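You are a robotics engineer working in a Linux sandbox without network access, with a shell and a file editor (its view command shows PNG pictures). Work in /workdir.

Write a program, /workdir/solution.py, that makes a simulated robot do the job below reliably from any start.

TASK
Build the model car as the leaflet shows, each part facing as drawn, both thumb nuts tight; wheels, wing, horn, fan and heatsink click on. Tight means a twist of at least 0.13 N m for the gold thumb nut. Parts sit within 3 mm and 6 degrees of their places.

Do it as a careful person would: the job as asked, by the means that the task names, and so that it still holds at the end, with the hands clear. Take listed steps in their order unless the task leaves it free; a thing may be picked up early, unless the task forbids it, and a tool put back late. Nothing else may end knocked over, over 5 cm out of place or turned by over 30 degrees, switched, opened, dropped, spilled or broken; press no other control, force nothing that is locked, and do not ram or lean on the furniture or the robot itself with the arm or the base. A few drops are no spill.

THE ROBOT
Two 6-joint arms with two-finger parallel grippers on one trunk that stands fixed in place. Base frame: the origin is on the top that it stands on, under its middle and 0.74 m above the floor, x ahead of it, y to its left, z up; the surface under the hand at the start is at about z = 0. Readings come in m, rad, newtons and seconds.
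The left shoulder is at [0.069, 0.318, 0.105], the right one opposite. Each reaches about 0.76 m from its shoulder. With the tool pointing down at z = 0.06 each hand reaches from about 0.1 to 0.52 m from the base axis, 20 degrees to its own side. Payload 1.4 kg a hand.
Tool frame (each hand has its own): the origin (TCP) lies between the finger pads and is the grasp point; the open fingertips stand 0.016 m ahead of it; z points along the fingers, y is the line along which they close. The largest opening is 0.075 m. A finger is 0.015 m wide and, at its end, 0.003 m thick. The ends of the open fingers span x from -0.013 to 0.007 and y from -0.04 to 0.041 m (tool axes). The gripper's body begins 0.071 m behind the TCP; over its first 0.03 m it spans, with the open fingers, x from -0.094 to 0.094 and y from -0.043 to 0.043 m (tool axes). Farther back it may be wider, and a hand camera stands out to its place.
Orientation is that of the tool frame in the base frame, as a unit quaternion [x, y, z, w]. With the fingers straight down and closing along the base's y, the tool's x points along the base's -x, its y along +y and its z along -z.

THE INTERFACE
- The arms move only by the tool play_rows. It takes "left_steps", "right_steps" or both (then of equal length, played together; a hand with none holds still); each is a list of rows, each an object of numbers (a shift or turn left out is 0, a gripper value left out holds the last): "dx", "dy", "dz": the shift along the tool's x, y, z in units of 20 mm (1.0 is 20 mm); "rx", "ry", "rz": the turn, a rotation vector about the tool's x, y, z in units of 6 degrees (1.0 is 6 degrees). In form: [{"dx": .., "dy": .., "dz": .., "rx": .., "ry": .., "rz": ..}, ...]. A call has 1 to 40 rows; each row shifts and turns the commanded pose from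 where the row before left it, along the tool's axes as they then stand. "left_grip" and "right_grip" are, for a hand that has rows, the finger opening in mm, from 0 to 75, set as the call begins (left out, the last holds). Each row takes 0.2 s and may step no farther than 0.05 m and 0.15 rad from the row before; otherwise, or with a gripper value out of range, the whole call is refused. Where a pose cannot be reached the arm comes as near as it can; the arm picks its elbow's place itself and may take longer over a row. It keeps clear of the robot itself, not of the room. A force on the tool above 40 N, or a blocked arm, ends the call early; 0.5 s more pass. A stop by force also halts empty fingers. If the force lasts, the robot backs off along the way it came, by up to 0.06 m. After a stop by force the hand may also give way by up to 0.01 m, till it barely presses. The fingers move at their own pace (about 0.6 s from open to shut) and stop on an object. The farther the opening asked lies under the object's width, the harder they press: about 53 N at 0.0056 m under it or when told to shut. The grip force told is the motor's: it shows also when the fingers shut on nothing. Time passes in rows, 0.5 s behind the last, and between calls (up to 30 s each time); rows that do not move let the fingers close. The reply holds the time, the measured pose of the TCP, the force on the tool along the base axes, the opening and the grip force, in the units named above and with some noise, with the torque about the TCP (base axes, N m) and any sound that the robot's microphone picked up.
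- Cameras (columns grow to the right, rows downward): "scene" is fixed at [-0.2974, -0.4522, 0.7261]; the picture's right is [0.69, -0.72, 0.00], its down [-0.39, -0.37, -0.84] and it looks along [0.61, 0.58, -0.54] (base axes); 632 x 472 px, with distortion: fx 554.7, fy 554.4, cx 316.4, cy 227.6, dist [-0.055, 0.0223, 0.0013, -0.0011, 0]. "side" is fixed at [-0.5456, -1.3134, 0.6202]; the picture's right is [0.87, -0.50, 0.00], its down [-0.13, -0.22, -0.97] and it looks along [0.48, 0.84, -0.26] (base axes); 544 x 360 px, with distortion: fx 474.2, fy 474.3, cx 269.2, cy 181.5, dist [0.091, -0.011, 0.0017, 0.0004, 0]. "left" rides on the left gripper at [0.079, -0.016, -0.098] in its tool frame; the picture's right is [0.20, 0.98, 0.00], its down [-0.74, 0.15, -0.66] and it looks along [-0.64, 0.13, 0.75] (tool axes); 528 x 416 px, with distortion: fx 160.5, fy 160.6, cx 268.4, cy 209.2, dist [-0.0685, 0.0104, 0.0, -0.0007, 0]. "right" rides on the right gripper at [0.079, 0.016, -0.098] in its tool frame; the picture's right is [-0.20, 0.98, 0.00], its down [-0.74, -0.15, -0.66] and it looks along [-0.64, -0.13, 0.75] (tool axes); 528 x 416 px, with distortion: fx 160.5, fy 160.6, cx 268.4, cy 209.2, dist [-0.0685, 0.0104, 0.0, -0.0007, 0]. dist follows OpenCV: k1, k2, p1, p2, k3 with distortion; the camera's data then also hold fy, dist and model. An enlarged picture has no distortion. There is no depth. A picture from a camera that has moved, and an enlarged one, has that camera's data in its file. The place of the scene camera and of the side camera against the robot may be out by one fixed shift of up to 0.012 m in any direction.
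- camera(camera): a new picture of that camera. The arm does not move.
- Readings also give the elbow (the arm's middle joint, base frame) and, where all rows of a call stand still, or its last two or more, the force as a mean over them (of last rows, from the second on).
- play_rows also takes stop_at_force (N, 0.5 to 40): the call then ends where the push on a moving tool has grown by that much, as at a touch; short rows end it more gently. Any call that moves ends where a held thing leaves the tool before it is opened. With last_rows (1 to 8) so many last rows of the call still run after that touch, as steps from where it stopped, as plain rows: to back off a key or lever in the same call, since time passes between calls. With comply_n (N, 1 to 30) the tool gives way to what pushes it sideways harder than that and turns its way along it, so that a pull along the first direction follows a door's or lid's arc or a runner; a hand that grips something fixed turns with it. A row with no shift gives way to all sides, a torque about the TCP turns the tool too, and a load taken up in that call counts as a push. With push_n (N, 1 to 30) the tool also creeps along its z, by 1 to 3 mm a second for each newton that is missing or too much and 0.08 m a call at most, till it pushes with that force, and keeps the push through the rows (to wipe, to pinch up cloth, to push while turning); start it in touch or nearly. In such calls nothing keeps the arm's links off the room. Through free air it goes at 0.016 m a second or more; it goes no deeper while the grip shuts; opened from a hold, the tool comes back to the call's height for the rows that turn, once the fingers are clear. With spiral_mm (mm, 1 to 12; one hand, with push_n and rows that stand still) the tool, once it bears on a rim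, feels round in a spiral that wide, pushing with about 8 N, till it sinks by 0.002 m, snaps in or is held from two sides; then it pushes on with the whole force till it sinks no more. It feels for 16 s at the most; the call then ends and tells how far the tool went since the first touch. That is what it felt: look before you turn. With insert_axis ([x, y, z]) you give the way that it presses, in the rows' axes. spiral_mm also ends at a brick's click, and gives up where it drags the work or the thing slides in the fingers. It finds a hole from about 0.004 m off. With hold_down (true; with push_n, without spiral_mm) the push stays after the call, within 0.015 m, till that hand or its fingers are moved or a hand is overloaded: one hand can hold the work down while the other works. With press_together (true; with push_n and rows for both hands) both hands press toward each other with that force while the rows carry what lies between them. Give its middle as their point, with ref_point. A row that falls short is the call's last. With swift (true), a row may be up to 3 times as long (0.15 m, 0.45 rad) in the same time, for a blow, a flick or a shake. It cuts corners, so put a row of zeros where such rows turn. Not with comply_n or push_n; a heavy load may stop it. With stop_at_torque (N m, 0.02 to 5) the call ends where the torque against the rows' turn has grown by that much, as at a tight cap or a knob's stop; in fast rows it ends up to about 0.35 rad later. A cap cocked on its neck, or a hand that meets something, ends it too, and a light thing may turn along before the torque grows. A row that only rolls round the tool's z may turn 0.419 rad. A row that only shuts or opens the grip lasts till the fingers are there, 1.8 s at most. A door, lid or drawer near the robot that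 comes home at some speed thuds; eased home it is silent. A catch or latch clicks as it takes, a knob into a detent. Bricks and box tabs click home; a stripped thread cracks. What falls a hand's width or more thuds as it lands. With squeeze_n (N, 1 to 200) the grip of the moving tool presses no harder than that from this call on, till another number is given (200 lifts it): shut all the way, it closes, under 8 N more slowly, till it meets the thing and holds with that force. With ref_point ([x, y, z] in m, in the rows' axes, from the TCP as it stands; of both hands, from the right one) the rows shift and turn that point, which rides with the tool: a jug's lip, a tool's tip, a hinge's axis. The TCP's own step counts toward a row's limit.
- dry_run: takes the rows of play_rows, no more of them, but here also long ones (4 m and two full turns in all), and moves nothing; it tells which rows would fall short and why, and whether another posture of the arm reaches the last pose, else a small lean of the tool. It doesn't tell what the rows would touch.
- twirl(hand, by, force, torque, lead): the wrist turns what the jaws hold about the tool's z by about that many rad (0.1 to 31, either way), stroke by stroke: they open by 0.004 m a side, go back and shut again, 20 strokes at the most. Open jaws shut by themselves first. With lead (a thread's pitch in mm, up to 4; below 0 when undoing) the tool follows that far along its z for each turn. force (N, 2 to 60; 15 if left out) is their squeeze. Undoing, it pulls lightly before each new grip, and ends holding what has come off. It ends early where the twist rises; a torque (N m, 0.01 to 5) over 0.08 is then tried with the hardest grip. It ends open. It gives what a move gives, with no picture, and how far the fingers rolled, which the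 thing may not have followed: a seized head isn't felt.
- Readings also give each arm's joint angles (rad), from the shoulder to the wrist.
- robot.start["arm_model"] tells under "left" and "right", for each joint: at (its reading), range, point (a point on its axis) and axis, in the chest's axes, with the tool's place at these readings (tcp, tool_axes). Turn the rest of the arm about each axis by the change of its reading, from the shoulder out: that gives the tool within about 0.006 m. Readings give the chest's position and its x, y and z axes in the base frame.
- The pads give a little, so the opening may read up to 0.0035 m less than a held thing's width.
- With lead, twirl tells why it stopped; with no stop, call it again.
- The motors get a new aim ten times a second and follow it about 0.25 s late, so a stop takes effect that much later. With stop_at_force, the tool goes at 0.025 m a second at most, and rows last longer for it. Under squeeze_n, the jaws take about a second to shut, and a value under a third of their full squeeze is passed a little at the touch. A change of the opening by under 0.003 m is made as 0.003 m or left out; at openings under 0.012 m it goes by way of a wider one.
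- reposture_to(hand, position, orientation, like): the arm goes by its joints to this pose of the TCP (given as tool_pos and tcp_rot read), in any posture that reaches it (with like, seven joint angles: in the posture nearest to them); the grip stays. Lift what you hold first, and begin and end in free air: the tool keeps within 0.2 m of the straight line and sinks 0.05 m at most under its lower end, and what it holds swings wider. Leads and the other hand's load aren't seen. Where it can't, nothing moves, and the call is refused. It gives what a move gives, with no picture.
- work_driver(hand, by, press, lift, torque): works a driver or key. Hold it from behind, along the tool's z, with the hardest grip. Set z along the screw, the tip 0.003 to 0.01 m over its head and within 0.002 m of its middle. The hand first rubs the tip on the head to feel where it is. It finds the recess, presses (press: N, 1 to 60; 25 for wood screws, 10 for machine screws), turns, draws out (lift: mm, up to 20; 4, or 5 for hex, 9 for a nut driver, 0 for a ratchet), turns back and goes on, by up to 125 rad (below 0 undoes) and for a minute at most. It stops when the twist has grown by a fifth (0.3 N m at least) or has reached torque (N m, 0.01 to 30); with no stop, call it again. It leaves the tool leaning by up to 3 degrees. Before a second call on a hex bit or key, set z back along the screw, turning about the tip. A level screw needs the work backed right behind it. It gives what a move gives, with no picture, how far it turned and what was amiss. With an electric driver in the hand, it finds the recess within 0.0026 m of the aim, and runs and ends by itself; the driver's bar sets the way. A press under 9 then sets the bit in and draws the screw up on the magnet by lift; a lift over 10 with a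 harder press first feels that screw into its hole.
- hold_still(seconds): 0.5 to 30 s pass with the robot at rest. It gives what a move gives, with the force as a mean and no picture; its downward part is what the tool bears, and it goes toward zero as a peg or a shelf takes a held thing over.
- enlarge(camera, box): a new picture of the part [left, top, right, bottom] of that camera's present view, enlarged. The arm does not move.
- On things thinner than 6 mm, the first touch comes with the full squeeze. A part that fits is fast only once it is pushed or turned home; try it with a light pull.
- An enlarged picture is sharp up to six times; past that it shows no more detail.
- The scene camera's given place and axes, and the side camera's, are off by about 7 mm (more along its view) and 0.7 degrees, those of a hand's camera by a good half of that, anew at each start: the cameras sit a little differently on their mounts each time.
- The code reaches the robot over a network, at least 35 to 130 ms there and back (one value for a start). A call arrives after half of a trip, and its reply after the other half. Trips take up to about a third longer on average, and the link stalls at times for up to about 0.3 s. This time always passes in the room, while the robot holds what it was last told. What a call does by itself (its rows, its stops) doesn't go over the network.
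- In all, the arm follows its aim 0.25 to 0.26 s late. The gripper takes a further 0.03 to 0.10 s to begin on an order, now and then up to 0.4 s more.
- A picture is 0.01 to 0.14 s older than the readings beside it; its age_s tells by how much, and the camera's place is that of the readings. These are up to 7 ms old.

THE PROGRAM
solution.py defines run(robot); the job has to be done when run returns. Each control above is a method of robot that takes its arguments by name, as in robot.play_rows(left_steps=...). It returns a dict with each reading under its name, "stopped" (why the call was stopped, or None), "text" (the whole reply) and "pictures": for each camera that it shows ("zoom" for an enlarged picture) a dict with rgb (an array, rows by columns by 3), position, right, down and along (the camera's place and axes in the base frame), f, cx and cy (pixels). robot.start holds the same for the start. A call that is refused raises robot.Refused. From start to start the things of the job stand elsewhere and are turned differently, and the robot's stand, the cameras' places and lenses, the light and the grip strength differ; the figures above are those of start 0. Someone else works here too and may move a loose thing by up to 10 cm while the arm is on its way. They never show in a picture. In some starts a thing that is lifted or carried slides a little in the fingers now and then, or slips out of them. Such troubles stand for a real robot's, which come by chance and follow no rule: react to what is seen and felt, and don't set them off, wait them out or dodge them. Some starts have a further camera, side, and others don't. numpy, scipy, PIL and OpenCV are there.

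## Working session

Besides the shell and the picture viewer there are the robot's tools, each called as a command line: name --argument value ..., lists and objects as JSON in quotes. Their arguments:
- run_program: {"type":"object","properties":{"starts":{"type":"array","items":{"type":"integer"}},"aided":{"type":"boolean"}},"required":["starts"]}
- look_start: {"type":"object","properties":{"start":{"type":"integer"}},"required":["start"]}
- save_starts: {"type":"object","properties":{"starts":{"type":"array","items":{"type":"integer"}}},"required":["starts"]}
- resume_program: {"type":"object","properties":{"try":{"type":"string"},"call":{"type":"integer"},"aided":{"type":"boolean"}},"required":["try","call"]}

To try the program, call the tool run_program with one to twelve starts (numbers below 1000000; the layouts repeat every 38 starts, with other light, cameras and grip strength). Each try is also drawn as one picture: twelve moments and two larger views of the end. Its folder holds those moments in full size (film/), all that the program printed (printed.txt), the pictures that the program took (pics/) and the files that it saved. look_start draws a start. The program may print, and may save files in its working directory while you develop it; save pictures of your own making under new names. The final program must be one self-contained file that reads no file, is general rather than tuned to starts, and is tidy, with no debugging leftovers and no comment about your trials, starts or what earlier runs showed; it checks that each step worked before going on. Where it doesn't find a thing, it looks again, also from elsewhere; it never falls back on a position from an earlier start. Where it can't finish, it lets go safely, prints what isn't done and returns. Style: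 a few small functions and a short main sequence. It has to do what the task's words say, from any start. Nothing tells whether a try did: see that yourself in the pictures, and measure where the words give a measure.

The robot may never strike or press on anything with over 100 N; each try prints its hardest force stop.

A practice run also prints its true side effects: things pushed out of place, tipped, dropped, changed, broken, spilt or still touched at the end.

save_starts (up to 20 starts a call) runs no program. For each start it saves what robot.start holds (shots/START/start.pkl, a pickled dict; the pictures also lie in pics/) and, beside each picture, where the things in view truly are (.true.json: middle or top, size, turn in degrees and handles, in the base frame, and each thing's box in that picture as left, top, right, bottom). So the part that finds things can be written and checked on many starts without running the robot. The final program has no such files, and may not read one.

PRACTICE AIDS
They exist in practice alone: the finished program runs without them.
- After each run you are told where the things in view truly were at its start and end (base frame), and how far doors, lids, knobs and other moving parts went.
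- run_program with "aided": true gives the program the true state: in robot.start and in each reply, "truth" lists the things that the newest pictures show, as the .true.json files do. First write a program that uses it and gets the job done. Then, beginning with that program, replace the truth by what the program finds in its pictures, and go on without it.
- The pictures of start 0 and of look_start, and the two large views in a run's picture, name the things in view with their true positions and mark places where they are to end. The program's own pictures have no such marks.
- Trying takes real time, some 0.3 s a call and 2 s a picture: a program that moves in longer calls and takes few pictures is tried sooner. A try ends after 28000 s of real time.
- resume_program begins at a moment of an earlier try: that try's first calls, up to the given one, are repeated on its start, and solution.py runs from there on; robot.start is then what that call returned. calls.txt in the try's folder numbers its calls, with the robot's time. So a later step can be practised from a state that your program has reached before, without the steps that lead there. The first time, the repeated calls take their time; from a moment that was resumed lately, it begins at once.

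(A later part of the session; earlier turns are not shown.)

View /tmp/a.png

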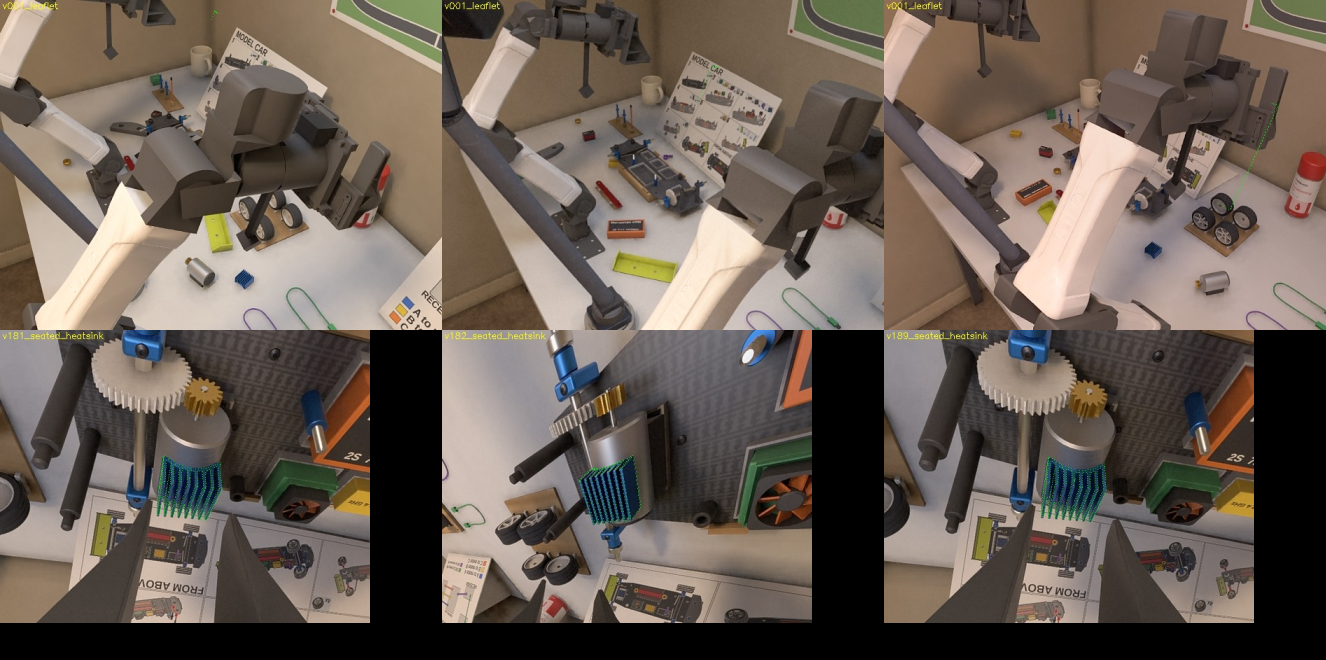

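```bash
cd /workdir; ls dev | head -100; wc -l dev/src/*; cat dev/src/90_handle*
```

```text
__pycache__
at
bench.pkl
build.py
cal.py
cal_005_start0.pkl
cal_005_start11.pkl
cal_005_start25.pkl
cal_005_start4.pkl
cal_009_start0.pkl
calib.pkl
calib_data.py
calib_test.py
car.py
chassis.pkl
chassis2.pkl
chassis3.pkl
devrun.py
dry.pkl
ed.py
fit2.py
fit3.py
fit4.py
fit5.py
fit6.py
fit_bench.py
fit_chassis.py
fit_finger.py
fit_parts.py
full
grid.py
layouts.json
lg
lib0.py
lint.py
metric.py
mock.py
mont.py
mv
ortho.py
ov.py
plot.py
real.py
res
sag.py
sfm.py
shapefit.py
show.py
sm
src
src_045
src_046
src_047
src_049
src_050
src_053
src_054
starts.py
stiff.py
t1.py
t10.py
t11.py
t12.py
t13.py
t14.py
t15.py
t16.py
t2.py
t20.py
t21.py
t22.py
t23.py
t24.py
t25.py
t26.py
t27.py
t28.py
t29.py
t3.py
t30.py
t31.py
t32.py
t33.py
t34.py
t35.py
t36.py
t37.py
t38.py
t39.py
t4.py
t40.py
t41.py
t42.py
t43.py
t44.py
t45.py
t46.py
t47.py
t48.py
t49.py
   221 dev/src/10_geometry.py
    37 dev/src/20_kinematics.py
   169 dev/src/30_models.py
   175 dev/src/40_vision.py
    23 dev/src/45_dev.py
   310 dev/src/50_arm.py
   223 dev/src/60_cell.py
   170 dev/src/70_survey.py
   245 dev/src/80_plan.py
   714 dev/src/90_handle.py
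  2287 total
# ---------------------------------------------------------------- taking and placing

CLICKING = 7, 13, 17, 21, 25, 29, 33, 36  # N
TIGHT = 0.22  # N m at the wrist: the 0.13 asked for, and the joint's own friction
Touch = namedtuple("Touch", "cost arm spot tip posture")


def look_in_rack(cell, arm, part):
    """A thin rod shows too little of its distance, so its rack is found first."""
    picture = arm.picture(part.slot[:3, 3] + 0.6 * part.body.middle, 80)
    others = [entry for entry in cell.view(arm) if entry[0] is not ROD_RACK]
    cell.rod_rack, _, share = fit(picture, ROD_RACK, cell.rod_rack, spread(3, 3, 1, 0.3, 0.3, 0.6), others, (4, 2, 1))
    log("  rack", share, carry(cell.rod_rack, [part.slot[:3, 3]])[0] - part.slot[:3, 3])  #DEV
    return picture, [cell.rod_rack @ part.slot @ turn("x", lean) for lean in rad([0, 3])], spread(0.4, 0.4, 0.2, 2, 2, 0.1)


def look_at(cell, arm, part):
    """Finds a part anew in a close picture. Tells whether it did."""
    if outside(part.middle[None], CHASSIS.low, CHASSIS.high)[0] < 50:
        cell.sight(arm, arm.picture(part.middle * (0.6, 0.9, 1), 130))
    if part.racked and part.thin:
        picture, guesses, doubt = look_in_rack(cell, arm, part)
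    else:
        picture, doubt = arm.picture(part.middle, part.frame), spread(3, 3, 2, 0.4, 0.4, 3)
        guesses = [part.pose] + [pose for _, pose in search(picture, part.body, [part.pose], 10, cell.view(arm, part))]
    others = cell.view(arm, part)
    bare_bench(picture, others)
    fits = [fit(picture, part.body, guess, doubt, others, (3, 2, 1)) for guess in guesses]
    found = [(merit(picture, part, pose, share, others) * (1 - 0.015 * gap(pose, part.pose)[0]), pose) for pose, _, share in fits]
    if not part.racked:
        match, pose = recognise(picture, part, [part.middle], 10, others)
        found.append((match - 0.03, pose))
    match, pose = max(found, key=lambda entry: entry[0])
    log("  look", part.name, np.array([f[0] for f in found]), step_of(inv(part.pose) @ pose) * DEG, "at", step_of(pose) * DEG); show("look " + part.name, picture, part.body, pose, others)  #DEV
    shown = showing(picture, part, part.pose, others)[2]
    if match > 0.2 * min(1, 0.4 + shown) and shown > 0.15:
        part.pose = min(pose @ part.folds, key=lambda folded: gap(folded, part.pose)[1])
        return True
    if shown > 0.5 and not part.racked:
        part.lose(part.middle)
        raise Trouble(f"the {part.name} is not where it was")
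    return False


def overlap(part, grasp):
    """How deep in a part the fingertips' pads lie."""
    return -clearance([(part.body, inv(grasp))], np.array([(3, 0, 11), (1, 0, 5)]), 0).min()


def look_in_hand(cell, arm, doubt, picture=None):
    """Finds how the hand holds its load; if that isn't as it was, the load may have slid between the fingers.
    Gives the share of its edges that were found."""
    part, into_part = arm.load, adjoint(arm.grasp)
    picture = picture or arm.picture(carry(arm.tool @ inv(arm.grasp), [part.body.middle])[0], part.frame)
    tool, others = picture.pose @ inv(arm.mount), cell.view(arm, part)

    def trial(slip, doubt):
        return fit(picture, part.body, tool @ slip @ inv(arm.grasp), into_part @ doubt @ into_part.T, others, (4, 2, 1))[::2]

    pose, share = trial(HERE, doubt)
    for needed, reaches, angles, askew in (0.6, (-4, 0, 4), (-10, 0, 10), 0.5), (0.33, (-9, 0, 9), (-40, -22, 0, 22, 40), 4):
        if share < needed:
            slips = [shift(x, 0, z) @ turn("y", rad(angle)) for x in reaches for z in (*reaches, 2 * reaches[2]) for angle in angles]
            slid = max((trial(slip, spread(3, 0.3, 3, askew, 6, askew)) for slip in slips), key=lambda result: result[1])
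            log("  slid?", share, slid[1], step_of(inv(tool) @ slid[0] @ arm.grasp) * DEG)  #DEV
            if slid[1] > max(0.45, share + 0.15) and overlap(part, inv(slid[0]) @ tool) > -6:
                bare_bench(picture, others)
                log("  merits", merit(picture, part, *slid, others), merit(picture, part, pose, share, others))  #DEV
                pose, share = slid if merit(picture, part, *slid, others) > 1.4 * merit(picture, part, pose, share, others) else (pose, share)
    if arm.felt:
        ray = (pose - picture.pose)[:3, 3]
        pose = shift(*arm.felt * unit(ray) - ray) @ pose
    log("  in hand", share, step_of(inv(tool) @ pose @ arm.grasp) * DEG); show("hand " + part.name, picture, part.body, pose, others)  #DEV
    if share > 0.3:
        arm.grasp = inv(pose) @ tool
    return share


def reach_round(cell, part, hold):
    """Puts the open fingers round a part, with two looks at it on the way. Tells whether it was seen."""
    arm, part.pose, tool = hold.arm, hold.pose, hold.pose @ hold.grasp
    out = UP if hold.steep else -tool[:3, 2]
    backs = shift(*np.outer(out @ tool[:3, :3], np.arange(0, 34, 3)))

    def room(scene, opening):
        return arm.room(arm.joints(part.pose @ hold.grasp @ backs, -0.02), scene, opening).min(1)

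    def look():
        seen = look_at(cell, arm, part)
        if max(gap(part.pose, hold.pose)) > 14 or not room(cell.scene(arm, part)[1:], opening).min() > -0.5:
            log("  moved", np.array(gap(part.pose, hold.pose)), room(cell.scene(arm, part)[1:], opening).min())  #DEV
            raise Trouble(f"the {part.name} doesn't lie as it seemed to")
        return seen

    opening = max(np.minimum(hold.width + np.array([24, 18, 13, 8]), 75), key=lambda wide: min(4, room(cell.scene(arm, part)[1:], wide).min()))
    clear = np.min([room([(part.body, part.pose)], max(0, hold.width + more)) for more in (-12, -4, 4)], 0) > 4
    near = hold.grasp @ backs[np.argmax(clear) if clear.any() else -1]
    cell.approach(arm, tool @ backs[-1], out, opening)
    seen = look()
    arm.ease(part.pose @ near)
    seen |= look()
    arm.settle(part.pose @ near, 1.2, 4, out)
    arm.ease(part.pose @ hold.grasp)
    return seen


def check_hold(cell, arm, hold):
    """Makes sure that the load is in the hand about as planned; one taken askew may have turned any way."""
    part, pose = arm.load, arm.tool @ inv(arm.grasp)
    if hold.skew and pose[2, 3] < 10:
        middle = carry(pose, [part.body.middle])[0]
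        picture, others = arm.picture(middle, part.frame + 8), cell.view(arm, part)
        bare_bench(picture, others)
        match, found = recognise(picture, part, [middle], 14, others)
        log("  askew", match, step_of(inv(pose) @ found) * DEG if match else "", hold.skew * 57.3); show("askew", picture, part.body if match else None, found, others)  #DEV
        arm.grasp = inv(found) @ arm.tool if match > 0.2 else arm.grasp
    if 0 < look_in_hand(cell, arm, spread(1.5, 0.5, 1.5, 0.7, 2, 0.7)) < 0.2:
        arm.shunned.append(hold.pose @ hold.grasp)
        raise Trouble(f"the {part.name} sits badly in the fingers")


def pick(cell, part, hold):
    """Takes a part off the bench. The closing fingers square it up and bring it to their middle."""
    arm, seen = hold.arm, reach_round(cell, part, hold)
    opening = arm.opening
    arm.grip(0)
    log("  gripped", arm.width, "of", hold.width, "opening", opening, (arm.tool - part.pose @ hold.grasp)[:3, 3])  #DEV
    if not (part.widths.min() if hold.skew else hold.width) - 4 < arm.width < hold.width + 2:
        arm.grip(opening)
        arm.shunned.append(hold.pose @ hold.grasp)
        if not (seen and part.racked):
            part.lose(part.middle)
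        raise Trouble(f"the fingers missed the {part.name}")
    arm.grasp = hold.grasp @ motion(step_of(inv(part.pose @ hold.grasp) @ arm.tool) * (1, 0, 1, 0, 1, 0))
    arm.load, arm.held, part.placed, start = part, arm.width, False, arm.tool
    arm.felt = gap(inv(arm.grasp), arm.mount)[0] if part.thin else None
    for offset in hold.way[1:-1]:
        arm.ease(shift(*offset) @ start)
    if hold.skew or len(hold.way) > 2:
        check_hold(cell, arm, hold)
    arm.slide(shift(*hold.way[-1]) @ start)
    check_hold(cell, arm, hold)


def creep(arm, direction, force, **options):
    """Creeps along a direction of the world till the tool pushes with that force."""
    ahead = links(arm.line(shift(*direction) @ arm.tool, 10)[-1])[3]
    axis = unit((inv(arm.command) @ (ahead - links(arm.posture)[3]))[:3, 3])
    before = arm.tool  #DEV
    arm.play([solve(arm.command)] * 3, push_n=force, insert_axis=list(axis), **options)
    log("  crept", force, options, "moved", (arm.tool - before)[:3, 3], "F", arm.reply[arm.name + "_contact_force"])  #DEV


def press(arm, point, direction, forces):
    """Presses with one force after the other, till something snaps in or the hand slips away; then eases off."""
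    start = arm.tool
    for force in forces:
        ran, moved = arm.bear(point, force * direction), (arm.tool - start)[:3, 3]
        log("  bore", force, "moved", moved, gap(arm.tool, start)[1], "F", arm.reply[arm.name + "_contact_force"])  #DEV
        if arm.snapped or not ran or moved @ direction > 6 + 0.25 * force or norm(np.cross(moved, direction)) > 3 + 0.2 * force:
            break
    while force > 8:
        force = max(4, force - 12)
        arm.bear(point, force * direction)


def measure(cell, arm, target):
    """Looks at the load and the car in one picture; tells how the load lies off a pose."""
    if gap(arm.command, arm.reading)[0] > 3 or norm(arm.reply[arm.name + "_contact_force"]) > 7:
        arm.restate(arm.reading)
    picture = arm.picture(target[:3, 3] + target[:3, 2] * arm.load.entry, 70)
    cell.sight(arm, picture)
    look_in_hand(cell, arm, spread(0.7, 0.3, 0.7, 0.5, 1, 0.5), picture)
    return step_of(inv(target) @ arm.tool @ inv(arm.grasp))


def look_from_aside(cell, arm, part):
    """Takes the camera to where it sees a part from another side."""
    point = np.r_[part.middle[:2], carry(part.pose, part.body.corners)[:, 2].max() + 1]

    def bearing(q):
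        return unit((arm.frames(q)[3] @ arm.mount)[:3, 3] - point)

    before = bearing(arm.q)
    cell.withdraw(arm, UP)
    views = [q for q, seen in cell.viewpoints(arm, point[None], (110, 190), 0) if seen[0]]
    for q in sorted(views, key=lambda q: 10 * max(0.6, bearing(q) @ before) + norm(q - arm.q))[:3]:
        with suppress(Trouble):
            return cell.travel(arm, q)


def match_views(part, views, pose, doubt):
    """Fits a part to several pictures. Gives how well it then matches them all, its pose, and the share of its edges found."""
    for picture, others in views:
        pose, told, _ = fit(picture, part.body, pose, doubt, others, (3, 2, 1))
        doubt = inv(inv(doubt) + told)
    shares = [fit(picture, part.body, pose, JITTER, others, (1,))[2] for picture, others in views]
    return sum(share * (0.05 + likeness(picture, part, pose, others)) for share, (picture, others) in zip(shares, views)), pose, max(shares)


def inspect(cell, arm, part, height):
    """Finds how a part that has been let go lies off its seat; from a second side too, unless it is down to that height."""
    views, seat = [], min(part.seat @ part.folds, key=lambda folded: gap(folded, part.pose)[1])
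    trials = [(guess, spread(0.7, 0.7, 3, 2, 2, 2), 1) for guess in (part.pose, seat, seat @ shift(z=part.entry / 2))]
    trials += [(seat, spread(0.7, 0.7, 0.7, 1, 1, 1.5), 1.1)] * (part.fastening != "thread")
    for again in False, True:
        if again:
            look_from_aside(cell, arm, part)
        picture = arm.picture(part.middle, 70)
        cell.sight(arm, picture)
        views.insert(0, (picture, cell.view(arm, part)))
        bare_bench(*views[0])
        results = [(benefit, *match_views(part, views, guess, doubt)) for guess, doubt, benefit in trials]
        _, _, pose, share = max(results, key=lambda result: result[0] * result[1])
        off = step_of(inv(seat) @ pose)
        log("  INSPECT", part.name, np.array([f[1] for f in results]), share, off * DEG); show("seated " + part.name, picture, part.body, pose, views[0][1])  #DEV
        if share > 0.25 and norm(off[:2]) < 2.5 and off[2] < height and norm(off[3:5]) < rad(10 if part.fastening else 4):
            break
    if share < 0.25:
        part.lose(part.middle)
        raise Trouble(f"the {part.name} is not on its seat")
    part.pose = pose
    return off


def bring(cell, arm, target, rise):
    cell.withdraw(arm, (0, 0, 1))
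    cell.approach(arm, shift(*rise) @ target @ arm.grasp, unit(rise))


def let_go(arm, opening):
    part, arm.load = arm.load, None
    part.pose = arm.tool @ inv(arm.grasp)
    arm.grip(opening)
    arm.restate(arm.reading)


def set_down(cell, hold):
    """Puts the load on the bench."""
    arm, rise = hold.arm, hold.way[-1] - hold.way[-2]
    target = shift(*hold.way[-2]) @ (hold.pose @ hold.grasp @ inv(arm.grasp) if hold.skew else hold.pose)
    bring(cell, arm, target, rise)
    arm.slide(shift(z=4) @ target @ arm.grasp)
    creep(arm, -UP, 3)
    let_go(arm, arm.width + 12)
    cell.back_off(arm)


def line_up(cell, arm, target):
    """Brings the load by sight to just short of where it meets the car."""
    for height, within in (arm.load.entry + 6, 1.5), (arm.load.entry + 2, 0.5):
        measure(cell, arm, target)
        arm.slide(target @ shift(z=height) @ arm.grasp, 5)
        arm.settle(target @ shift(z=height) @ arm.grasp, within, free=target[:3, 2])


def feel_depth(cell, arm, target):
    """A picture tells well in which direction the load lies, but not how far off. So it is set on the brim of its seat,
    where its height is known."""
    part = arm.load
    for side in 4, -4:
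        brim = shift(*side * unit(arm.tool[:3, 1] * (1, 1, 0))) @ target
        line_up(cell, arm, brim)
        arm.slide(brim @ shift(z=part.entry - 5) @ arm.grasp, 2)
        press(arm, brim[:3, 3], -UP, [3])
        off = measure(cell, arm, target)
        ray = (arm.tool @ inv(arm.grasp) - arm.tool @ arm.mount)[:3, 3]
< truncated lines 380-504 >
...es[fine]) / 4 + 60 * (slants[fine] - rad(10)) ** 2
        choices += [(cost + (arm is not cell.busy), arm, tool) for cost, tool in zip(costs, tools[fine]) if cost < 20]
    if not choices:
        raise Trouble("the hands can't get round the wheel")
    _, arm, tool = min(choices, key=lambda choice: choice[0])
    log("  pinch", arm.name, len(choices), _, tool[:3, 2], np.degrees(arm.joints(tool)))  #DEV
    return arm, tool


def pinch(cell, part):
    """Squeezes a wheel home between one finger on its hub and the other behind the axle's mount. Tells whether it clicked."""
    cell.withdraw(cell.busy, part.seat[:3, 2])
    arm, tool = pinch_pose(cell, part)
    cell.approach(arm, tool @ shift(z=-24), -tool[:3, 2], 56)
    for height in 24, 10:
        cell.sight(arm, arm.picture(part.seat[:3, 3], 120))
        arm.slide(tool @ shift(z=-height), 6)
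        arm.settle(tool @ shift(z=-height), 0.8, 4, tool[:3, 2])
    arm.slide(tool @ shift(z=1.5), 3)
    arm.settle(tool, 0.8, 2, (0, 0, 0))
    log("  at", (arm.tool - tool)[:3, 3]); show("pinch", arm.picture(part.seat[:3, 3], 70))  #DEV
    arm.grip(0)
    log("  pinched", arm.width, (arm.tool - tool)[:3, 3], arm.reply[arm.name + "_grasp_force"]); show("pinch", arm.picture(part.seat[:3, 3], 70))  #DEV
    arm.grip(56)
    arm.slide(tool @ shift(z=-24))
    cell.withdraw(arm, -tool[:3, 2])
    return arm.snapped


def ring(cell, arm, part, height):
    """Postures that turn the hand clockwise round a nut that far over its seat, as far as the wrist goes."""
    postures = arm.joints(part.seat @ turn("z", -rad(np.arange(0, 720, 6))) @ shift(z=height + 19) @ turn("y", np.pi) @ shift(-1))
    fine = np.abs(postures[:, 5]) < rad(108)
    fine[fine] = arm.room(postures[fine], cell.scene(arm, part)[2:], 30).min(1) > 0
    run = max(np.split(np.arange(len(fine)), np.flatnonzero(np.diff(fine)) + 1), key=lambda run: fine[run].sum())
    return postures[run[fine[run]]]


def wind_back(arm, postures):
    nearest = np.abs(postures[:, 5] - arm.q[5]).argmin()
    arm.slide(arm.frames(postures[nearest])[3])
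    arm.play(postures[nearest::-1])


def screw(cell, part):
    """Runs a nut down with light strokes, then turns it with a firm grip till the wrist bears well over the twist asked for."""
    height = (inv(part.seat) @ part.pose)[2, 3]
    arm = max(cell.arms, key=lambda arm: min(len(ring(cell, arm, part, level)) for level in (0, height)) + 7 * (arm is cell.busy))

    def arc(height):
        postures = ring(cell, arm, part, height)
        if len(postures) < 8:
            raise Trouble("there is no room to turn the thumb nut")
        return postures

    cell.withdraw(cell.busy, UP)
    cell.approach(arm, arm.frames(arc(height)[0])[3], UP, 31)
    for stroke in range(22):
        postures = arc(height)
        wind_back(arm, postures)
        arm.settle(arm.frames(postures[0])[3], 0.7, 3)
        height, twists = max(0, inspect(cell, arm, part, 15)[2]), []
        firm = height < 0.45 or stroke > 12
        postures = arc(height - (0.3 if height < 5 else 3))
        arm.grip(0, squeeze_n=50 if firm else 20)
        for chunk in postures[1:, None] if firm else [postures[1:]]:
            ran = arm.play(chunk)
            twists.append(-np.dot(arm.reply[arm.name + "_ft_torque"], arm.reading[:3, 2]))
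            if not ran or sum(twists[-4:]) / 4 > TIGHT or norm((arm.tool - part.seat)[:2, 3]) > 5:
                break
        log("  stroke", stroke, firm, np.array(twists), arm.width)  #DEV
        arm.restate(arm.reading)
        arm.grip(31, squeeze_n=200)
        tight = firm and sum(twists[-4:]) / 4 > TIGHT
        if tight:
            break
    lift_off(cell, arm, UP)
    return tight


def mount(cell, hold):
    """Puts the load on its seat, and clicks it in if that can be done without letting go. Behind the stand the push
    slants toward it, lest the car tips."""
    arm, part, target = hold.arm, hold.arm.load, hold.pose
    bring(cell, arm, target, hold.way[-1])
    checkpoint(cell, "over " + part.name)  #DEV
    engage(cell, arm, target)
    if part.fastening == "click" and not arm.snapped:
        overhang = max(0, STAND_END - target[1, 3])
        press(arm, target[:3, 3], unit(np.array([0, overhang / 150, -1])), CLICKING[:4] if overhang else CLICKING)
    let_go(arm, arm.width + 7)
    part.placed, part.fast = True, arm.snapped
    cell.withdraw(arm, -arm.tool[:3, 2])
    checkpoint(cell, "placed " + part.name)  #DEV


def secure(cell, part):
    """Checks a part that has been put on its seat. If it isn't home yet it is pressed, pinched or screwed, or taken off for a new try."""
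    height = part.entry if part.fastening else 6 if part.thin else 2.3
    off = np.zeros(6) if part.fast else inspect(cell, cell.busy, part, height)
    tilt = np.degrees(norm(off[3:5]))
    missed = norm(off[:2]) > 3.5 or off[2] > part.entry + 1.5 or tilt > 14
    if part.fast or not (missed or part.fastening or off[2] > height or tilt > 4.5):
        part.fitted, part.pose = True, min(part.seat @ part.folds, key=lambda folded: gap(folded, part.pose)[1])
        log("FITTED", part.name)  #DEV
        return cell.withdraw(cell.busy, part.seat[:3, 2])
    remedy = next(part.remedies)
    if missed or remedy == "redo" or (part.fastening == "click" and tilt > 3):
        part.placed = False
        raise Trouble(f"the {part.name} hasn't gone home")
    part.fast = dict(poke=poke, pinch=pinch, screw=screw)[remedy](cell, part)


def adapted(cell, hold):
    """The end of a move as it suits the way in which the load really sits in the fingers."""
    arm, part, tool = hold.arm, hold.arm.load, hold.pose @ hold.grasp
    if np.less(gap(arm.grasp, hold.grasp), (5, 7)).all():
        return hold
    tools = hold.pose @ part.folds @ arm.grasp
    costs = hand_costs(arm, cell.scene(arm), tools, arm.width + 3, hold.way) + gap(tools, tool)[1] / 20
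    log("  adapted", np.array(gap(arm.grasp, hold.grasp)), costs.min(), costs.argmin(), overlap(part, arm.grasp))  #DEV
    if np.isinf(costs.min()) or overlap(part, arm.grasp) < -0.5:
        raise Trouble(f"the {part.name} has slid too far in the fingers")
    return hold._replace(pose=hold.pose @ part.folds[costs.argmin()])


def move(cell, part, aside):
    """Carries a part to its seat or to a better place; if that fails twice, back to where it lay."""
    start, end = sound_plan(cell, part, aside)
    pick(cell, part, start)
    for hold in end, end, start:
        try:
            return mount(cell, adapted(cell, hold)) if hold.seated else set_down(cell, hold)
        except Trouble as trouble:
            if not hold.arm.load or hold is start:
                raise
            log("TROUBLE", trouble); checkpoint(cell, "trouble")  #DEV
            print(trouble)
            hold.arm.shunned.append(hold.pose @ hold.grasp)


def drag(cell, part, push, arm, tool):
    """Presses lightly on a part with shut fingers and draws it along the bench."""
    cell.approach(arm, shift(z=20) @ tool, UP, 0)
    before = part.middle
    look_at(cell, arm, part)
    if norm(part.middle - before) > 12:
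        raise Trouble(f"the {part.name} has been moved")
    tool, force = shift(*part.middle - before) @ tool, 2 * unit(push) - 5 * UP
    arm.slide(shift(z=2) @ tool, 5)
    arm.settle(shift(z=2) @ tool, 1, 4)
    arm.slide(shift(z=-7) @ arm.tool, 2)
    arm.bear(fingertip(arm), -5 * UP)
    log("  pressed", (arm.tool - tool)[:3, 3]); show("drag", arm.picture(part.middle, 60))  #DEV
    arm.play([arm.loaded(q, (3.5, 0, 16), force) for q in arm.line(shift(*push) @ arm.tool, 4)])
    log("  dragged", (arm.tool - tool)[:3, 3], push); show("drag", arm.picture(part.middle + push, 60))  #DEV
    part.pose = shift(*(arm.tool - tool)[:2, 3]) @ part.pose
    arm.bear(fingertip(arm), -2 * UP)
    lift_off(cell, arm, UP)


def rake(cell, part, push, start, end):
    """Pushes a part along the bench with the strap, and puts the strap back."""
    arm, targets = start.arm, shift(*end.way[::-1].T) @ end.pose
    cell.make_way(arm)
    if not all(arm.allows(target @ end.grasp) for target in targets):
        arm.shunned.append(end.pose @ end.grasp)
        raise Trouble(f"the {arm.name} arm has no room for that stroke")
    pick(cell, cell.strap, start)
    try:
        bring(cell, arm, targets[0], UP)
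        before = part.middle
        look_at(cell, arm, part)
        log("  rake look", part.middle - before)  #DEV
        if norm(part.middle - before) > 15:
            raise Trouble(f"the {part.name} has been moved")
        if outside(before[None], CHASSIS.low, CHASSIS.high)[0] > 20:
            targets = shift(*(part.middle - before)[:2]) @ targets
        tools = targets @ arm.grasp
        for k in 1, 2, 3:
            if arm.slide(tools[k], 6):
                arm.settle(tools[k], 1.5, 3 * (k < 3), (0, 0, 0))
            log("  rake", k, step_of(inv(targets[k]) @ arm.tool @ inv(arm.grasp)) * DEG); show("rake", arm.picture(part.middle, 110), cell.strap.body, arm.tool @ inv(arm.grasp), cell.view(arm, cell.strap))  #DEV
            if gap(arm.tool, tools[k])[0] > 10:
                arm.shunned.append(end.pose @ end.grasp)
                break
        for tool in tools[k - 1::-1]:
            arm.slide(tool, 6)
        part.pose = shift(*push * (k == 3)) @ part.pose
        look_in_hand(cell, arm, spread(1.5, 0.5, 1.5, 0.7, 4, 0.7))
    finally:
        if arm.load:
            set_down(cell, start)


def best_shove(cell, part):
    """The best way to shift a part without taking it: with the strap or, if it has a plain top, under a fingertip."""
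    shoves = [] if part.fastening else [(drag, *plan_drag(cell, part))]
    shoves += [] if cell.strap.placed or cell.strap.pose is None else [(rake, *plan_stroke(cell, part))]
    return min(shoves if part.pose[2, 3] == 0 else [], key=lambda shove: shove[1], default=(None, np.inf))


def obstacle(cell, part, effort):
    """The loose part nearby, if any, without which a shove would take much less effort."""
    loose = [other for other in cell.parts if other is not part and other.slot is None and other.pose is not None and not other.placed]
    near = sorted((norm(carry(other.pose, other.skin) - part.middle, axis=1).min(), k) for k, other in enumerate(loose))
    best, worst = effort - 10, None
    for other in [loose[k] for far, k in near[:4] if far < 180 and best > 30 and grasp_cost(cell, loose[k]) < HARD + 6]:
        pose, other.pose = other.pose, None
        eased, other.pose = min(best_shove(cell, part)[1], 55), pose
        best, worst = (eased - 3, other) if eased < best else (best, worst)
    return worst


def dislodge(cell, part, aside):
    """Shifts a part that is hard to get at: by a grasp askew or by a shove. What stands in the way is moved first."""
    part.find_grasps(SKEWS if len(part.folds) < 5 else [0], 3)
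    try:
        cost, part.stuck = grasp_cost(cell, part), True
        shove, effort, *details = best_shove(cell, part) if cost > HARD + 6 else (None, np.inf)
        other = obstacle(cell, part, effort) if cost > 2 * HARD else None
        log("  dislodge", part.name, cost, effort, other and other.name)  #DEV
        if other:
            move(cell, other, True)
        elif effort < 3 * cost:
            shove(cell, part, *details)
            part.lose(part.middle)
        elif np.isfinite(cost):
            move(cell, part, aside)
        else:
            part.lose(part.middle)
            raise Impasse(f"the hands can't get at the {part.name}")
    finally:
        part.find_grasps([0], 12)


def recover(cell):
    """Lowers what the hand still holds till it rests on something, lets go, and draws back."""
    arm, part = cell.busy, cell.busy.load
    if part:
        with suppress(Trouble):
            tools = shift(z=-np.arange(0, 400, 3)) @ arm.tool
            rooms = arm.room(arm.joints(tools, -0.02), cell.scene(arm), arm.width, arm.cargo()).min(1)
            arm.slide(tools[np.argmin(rooms > 3)])
            creep(arm, -UP, 3)
    with suppress(Trouble):
        if arm.load:
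            let_go(arm, arm.width + 12)
        elif 3 < arm.width and arm.opening < arm.width - 2:
            arm.grip(arm.width + 9, squeeze_n=200)
        cell.back_off(arm)
    if part and part.pose is not None and not part.racked:
        part.lose(part.middle)


def find_again(cell, part):
    """Looks for a part that has been lost; first in its rack, into which it may have dropped back."""
    if part.slot is not None and norm(part.lost_at - part.slot[:3, 3]) < 150:
        part.pose = part.slot
        look_from_aside(cell, cell.busy, part)
        if look_at(cell, cell.busy, part):
            return
        part.pose = None
    survey(cell, [part], part.lost_at)


def persist(cell, part, aside):
    """Takes the steps that a part needs, one after the other, till it is seen or heard to be fitted; or, ahead of its
    turn, till it lies within easy reach."""
    patience = 12 if aside else 20
    while patience > 0 and not part.fitted:
        try:
            patience -= 1
            for lost in part, cell.strap:
                if lost.pose is None:
                    find_again(cell, lost)
            if part.placed:
                secure(cell, part)
            elif not part.racked and hemmed_in(cell, part):
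                checkpoint(cell, "hard " + part.name)  #DEV
                dislodge(cell, part, aside)
            elif aside:
                part.stuck = False
                return
            else:
                move(cell, part, aside)
        except (Trouble, ValueError, IndexError, ArithmeticError) as trouble:
            log("TROUBLE", trouble, "" if isinstance(trouble, Trouble) else "CRASH " + __import__("traceback").format_exc()); checkpoint(cell, "trouble")  #DEV
            print(trouble)
            patience -= 11 * isinstance(trouble, Impasse)
            recover(cell)


def install(cell, part):
    """Fits a part. Before the car is begun, and before the strap goes onto it, moves aside what would be hard to get at later."""
    if part in (cell.parts[0], cell.strap):
        for later in cell.parts:
            if later.slot is None and not later.fitted and (later.pose is not None or part is cell.strap):
                persist(cell, later, True)
    for arm in cell.arms:
        arm.allow_for_play()
        arm.snapped = False
    persist(cell, part, False)
    checkpoint(cell, "done " + part.name)  #DEV
    return part.fitted


def run(robot):
    cell = Cell(robot)
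    try:
        get_bearings(cell)
        survey(cell, cell.parts)
        checkpoint(cell, "survey")  #DEV
        for part in cell.parts:
            if not install(cell, part):
                break
    except Trouble as trouble:
        print(trouble)
    for arm in 2 * cell.arms:
        with suppress(Trouble):
            cell.make_way(arm)
    missing = [part.name for part in cell.parts if not part.fitted]
    print("Not fitted: " + ", ".join(missing) if missing else "The car is built.")
```

```bash
cd /workdir; sed -n 225,362p dev/src/90_handle.py
```

```text
def bring(cell, arm, target, rise):
    cell.withdraw(arm, (0, 0, 1))
    cell.approach(arm, shift(*rise) @ target @ arm.grasp, unit(rise))


def let_go(arm, opening):
    part, arm.load = arm.load, None
    part.pose = arm.tool @ inv(arm.grasp)
    arm.grip(opening)
    arm.restate(arm.reading)


def set_down(cell, hold):
    """Puts the load on the bench."""
    arm, rise = hold.arm, hold.way[-1] - hold.way[-2]
    target = shift(*hold.way[-2]) @ (hold.pose @ hold.grasp @ inv(arm.grasp) if hold.skew else hold.pose)
    bring(cell, arm, target, rise)
    arm.slide(shift(z=4) @ target @ arm.grasp)
    creep(arm, -UP, 3)
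    let_go(arm, arm.width + 12)
    cell.back_off(arm)


def line_up(cell, arm, target):
    """Brings the load by sight to just short of where it meets the car."""
    for height, within in (arm.load.entry + 6, 1.5), (arm.load.entry + 2, 0.5):
        measure(cell, arm, target)
        arm.slide(target @ shift(z=height) @ arm.grasp, 5)
        arm.settle(target @ shift(z=height) @ arm.grasp, within, free=target[:3, 2])


def feel_depth(cell, arm, target):
    """A picture tells well in which direction the load lies, but not how far off. So it is set on the brim of its seat,
    where its height is known."""
    part = arm.load
    for side in 4, -4:
        brim = shift(*side * unit(arm.tool[:3, 1] * (1, 1, 0))) @ target
        line_up(cell, arm, brim)
        arm.slide(brim @ shift(z=part.entry - 5) @ arm.grasp, 2)
        press(arm, brim[:3, 3], -UP, [3])
        off = measure(cell, arm, target)
        ray = (arm.tool @ inv(arm.grasp) - arm.tool @ arm.mount)[:3, 3]
        further = (part.entry - off[2]) / min(-0.1, unit(ray)[2])
        log("  felt", off[:3], "further", further, "ray", unit(ray))  #DEV
        arm.restate(arm.reading)
        arm.slide(shift(z=part.entry + 7 - off[2]) @ arm.tool, 4)
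        if -6 < part.entry - off[2] < 4.5:
            arm.felt = norm(ray) + further if unit(ray)[2] < -0.35 else arm.felt
            return


def engage(cell, arm, seat):
    """Lines the load up over its seat and lowers it till it has entered. Tries by sight differ along the line of sight."""
    part, up = arm.load, seat[:3, 2]
    for attempt in range(max(3, part.sighted)):
        if attempt >= part.sighted:
            feel_depth(cell, arm, seat)
        aside = unit(np.cross(up, np.cross(up, (seat - arm.tool @ arm.mount)[:3, 3])))
        target = shift(*aside * (0, 1.7, -1.7, 3.4, -3.4)[attempt] * (attempt < part.sighted)) @ seat
        line_up(cell, arm, target)
        log("  aligned", step_of(inv(target) @ arm.tool @ inv(arm.grasp)) * DEG)  #DEV
        arm.slide(target @ shift(z=part.entry - 1.5) @ arm.grasp, 2)
        arm.settle(target @ shift(z=part.entry - 1.5) @ arm.grasp, 0.7, 3, up)
        log("  entering", step_of(inv(target) @ arm.tool @ inv(arm.grasp)) * DEG)  #DEV
        arm.slide(target @ shift(z=max(part.entry - 7, part.drop - 1)) @ arm.grasp, 2)
        for forces in [5], [7, 10], None:
            if forces:
                press(arm, target[:3, 3], -up, forces)
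            else:
                creep(arm, -up, 5, spiral_mm=3)
            off = measure(cell, arm, target)
            log("  pushed", off * DEG)  #DEV
            if arm.snapped or (off[2] < part.caught and norm(off[:2]) < 4):
                return
            if norm(off[:2]) > 4:
                break
        arm.restate(arm.reading)
        arm.slide(shift(*up * (part.entry + 8 - off[2])) @ arm.tool)
    raise Trouble(f"the {part.name} doesn't enter its seat")


def touches(cell, arms, spots):
    """The ways to bring shut fingertips onto these spots, each a pose with z pointing out of a surface; the best first."""
    (tips, tilts), choices = fingertips(range(0, 80, 15), range(0, 360, 30)), []
    for arm, spot in itertools.product(arms, spots):
        postures = arm.joints(spot @ shift(z=[[4], [10], [20]]) @ tips)
        fine = ~np.isnan(postures).any((0, 2))
        rooms = arm.room(postures[:, fine], cell.scene(arm), 0)
        rooms[..., HAND_BALLS[:, 2].clip(0).nonzero()[0]] += 6
        levers = norm((arm.frames(postures[0, fine])[2] @ shift(z=-WRIST) - spot)[:, :2, 3], axis=1)
        for room, q, leaning, tip in zip(rooms.min((0, 2)), postures[0, fine], 2 * tilts[fine] + levers / 40, tips[fine]):
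            choices += [Touch(leaning + 15 / room + strain(q) + (arm is not cell.busy), arm, spot, tip, q)] if room > 1.5 else []
    return sorted(choices, key=lambda choice: choice.cost)


def touch(cell, choices):
    """Brings shut fingertips to just over a spot, in the first of these ways. Gives the arm."""
    if not choices:
        raise Trouble("the hands can't get at a place to press")
    _, arm, spot, tip, _ = choices[0]
    log("  touch", arm.name, spot[:3, 3], np.degrees(np.arccos(-tip[2, 2])), choices[0].cost)  #DEV
    cell.approach(arm, spot @ shift(z=12) @ tip, spot[:3, 2], 0)
    cell.sight(arm, arm.picture(spot[:3, 3], 90))
    arm.slide(spot @ shift(z=6) @ tip, 4)
    arm.settle(spot @ shift(z=6) @ tip, 1, 4, spot[:3, 2])
    return arm


def counterholds(cell, spot):
    """The ways for the left hand to hold the front of the car down that leave the right one room to get at a spot."""
    (left, right), found = cell.arms, []
    choices = touches(cell, [left], [shift(-25, 80, DECK), shift(0, 140, DECK), shift(-28, 25, DECK + 28), shift(31, 14, DECK + 17)])
    others = touches(cell, [right], [spot])[:60]
    for choice in choices[:300] if others else ():
        rooms = right.room(np.array([other.posture for other in others]), list(zip(LIMBS, left.frames(choice.posture))), 0).min(1)
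        if rooms.max() > 4:
            found.append(choice._replace(cost=choice.cost + min(other.cost + 40 / room for other, room in zip(others, rooms) if room > 4)))
    return sorted(found, key=lambda choice: choice.cost)


def lift_off(cell, arm, up):
    arm.restate(arm.reading)
    arm.slide(shift(*15 * up) @ arm.tool)
    cell.withdraw(arm, up)


def fingertip(arm):
    return carry(arm.tool, [(3.5, 0, 16)])[0]


def poke(cell, part):
    """Presses a part home with a fingertip; behind the stand, the left hand keeps the car from tipping. Tells whether it clicked."""
    (left, right), up = cell.arms, part.seat[:3, 2]
    spot, tipping = part.seat @ shift(z=2.5 if part.name == "wing" else part.body.high[2]), part.seat[1, 3] < STAND_END and part.fastening
    cell.withdraw(cell.busy, up)
    if tipping:
        left.holding = touch(cell, counterholds(cell, spot)).q
```

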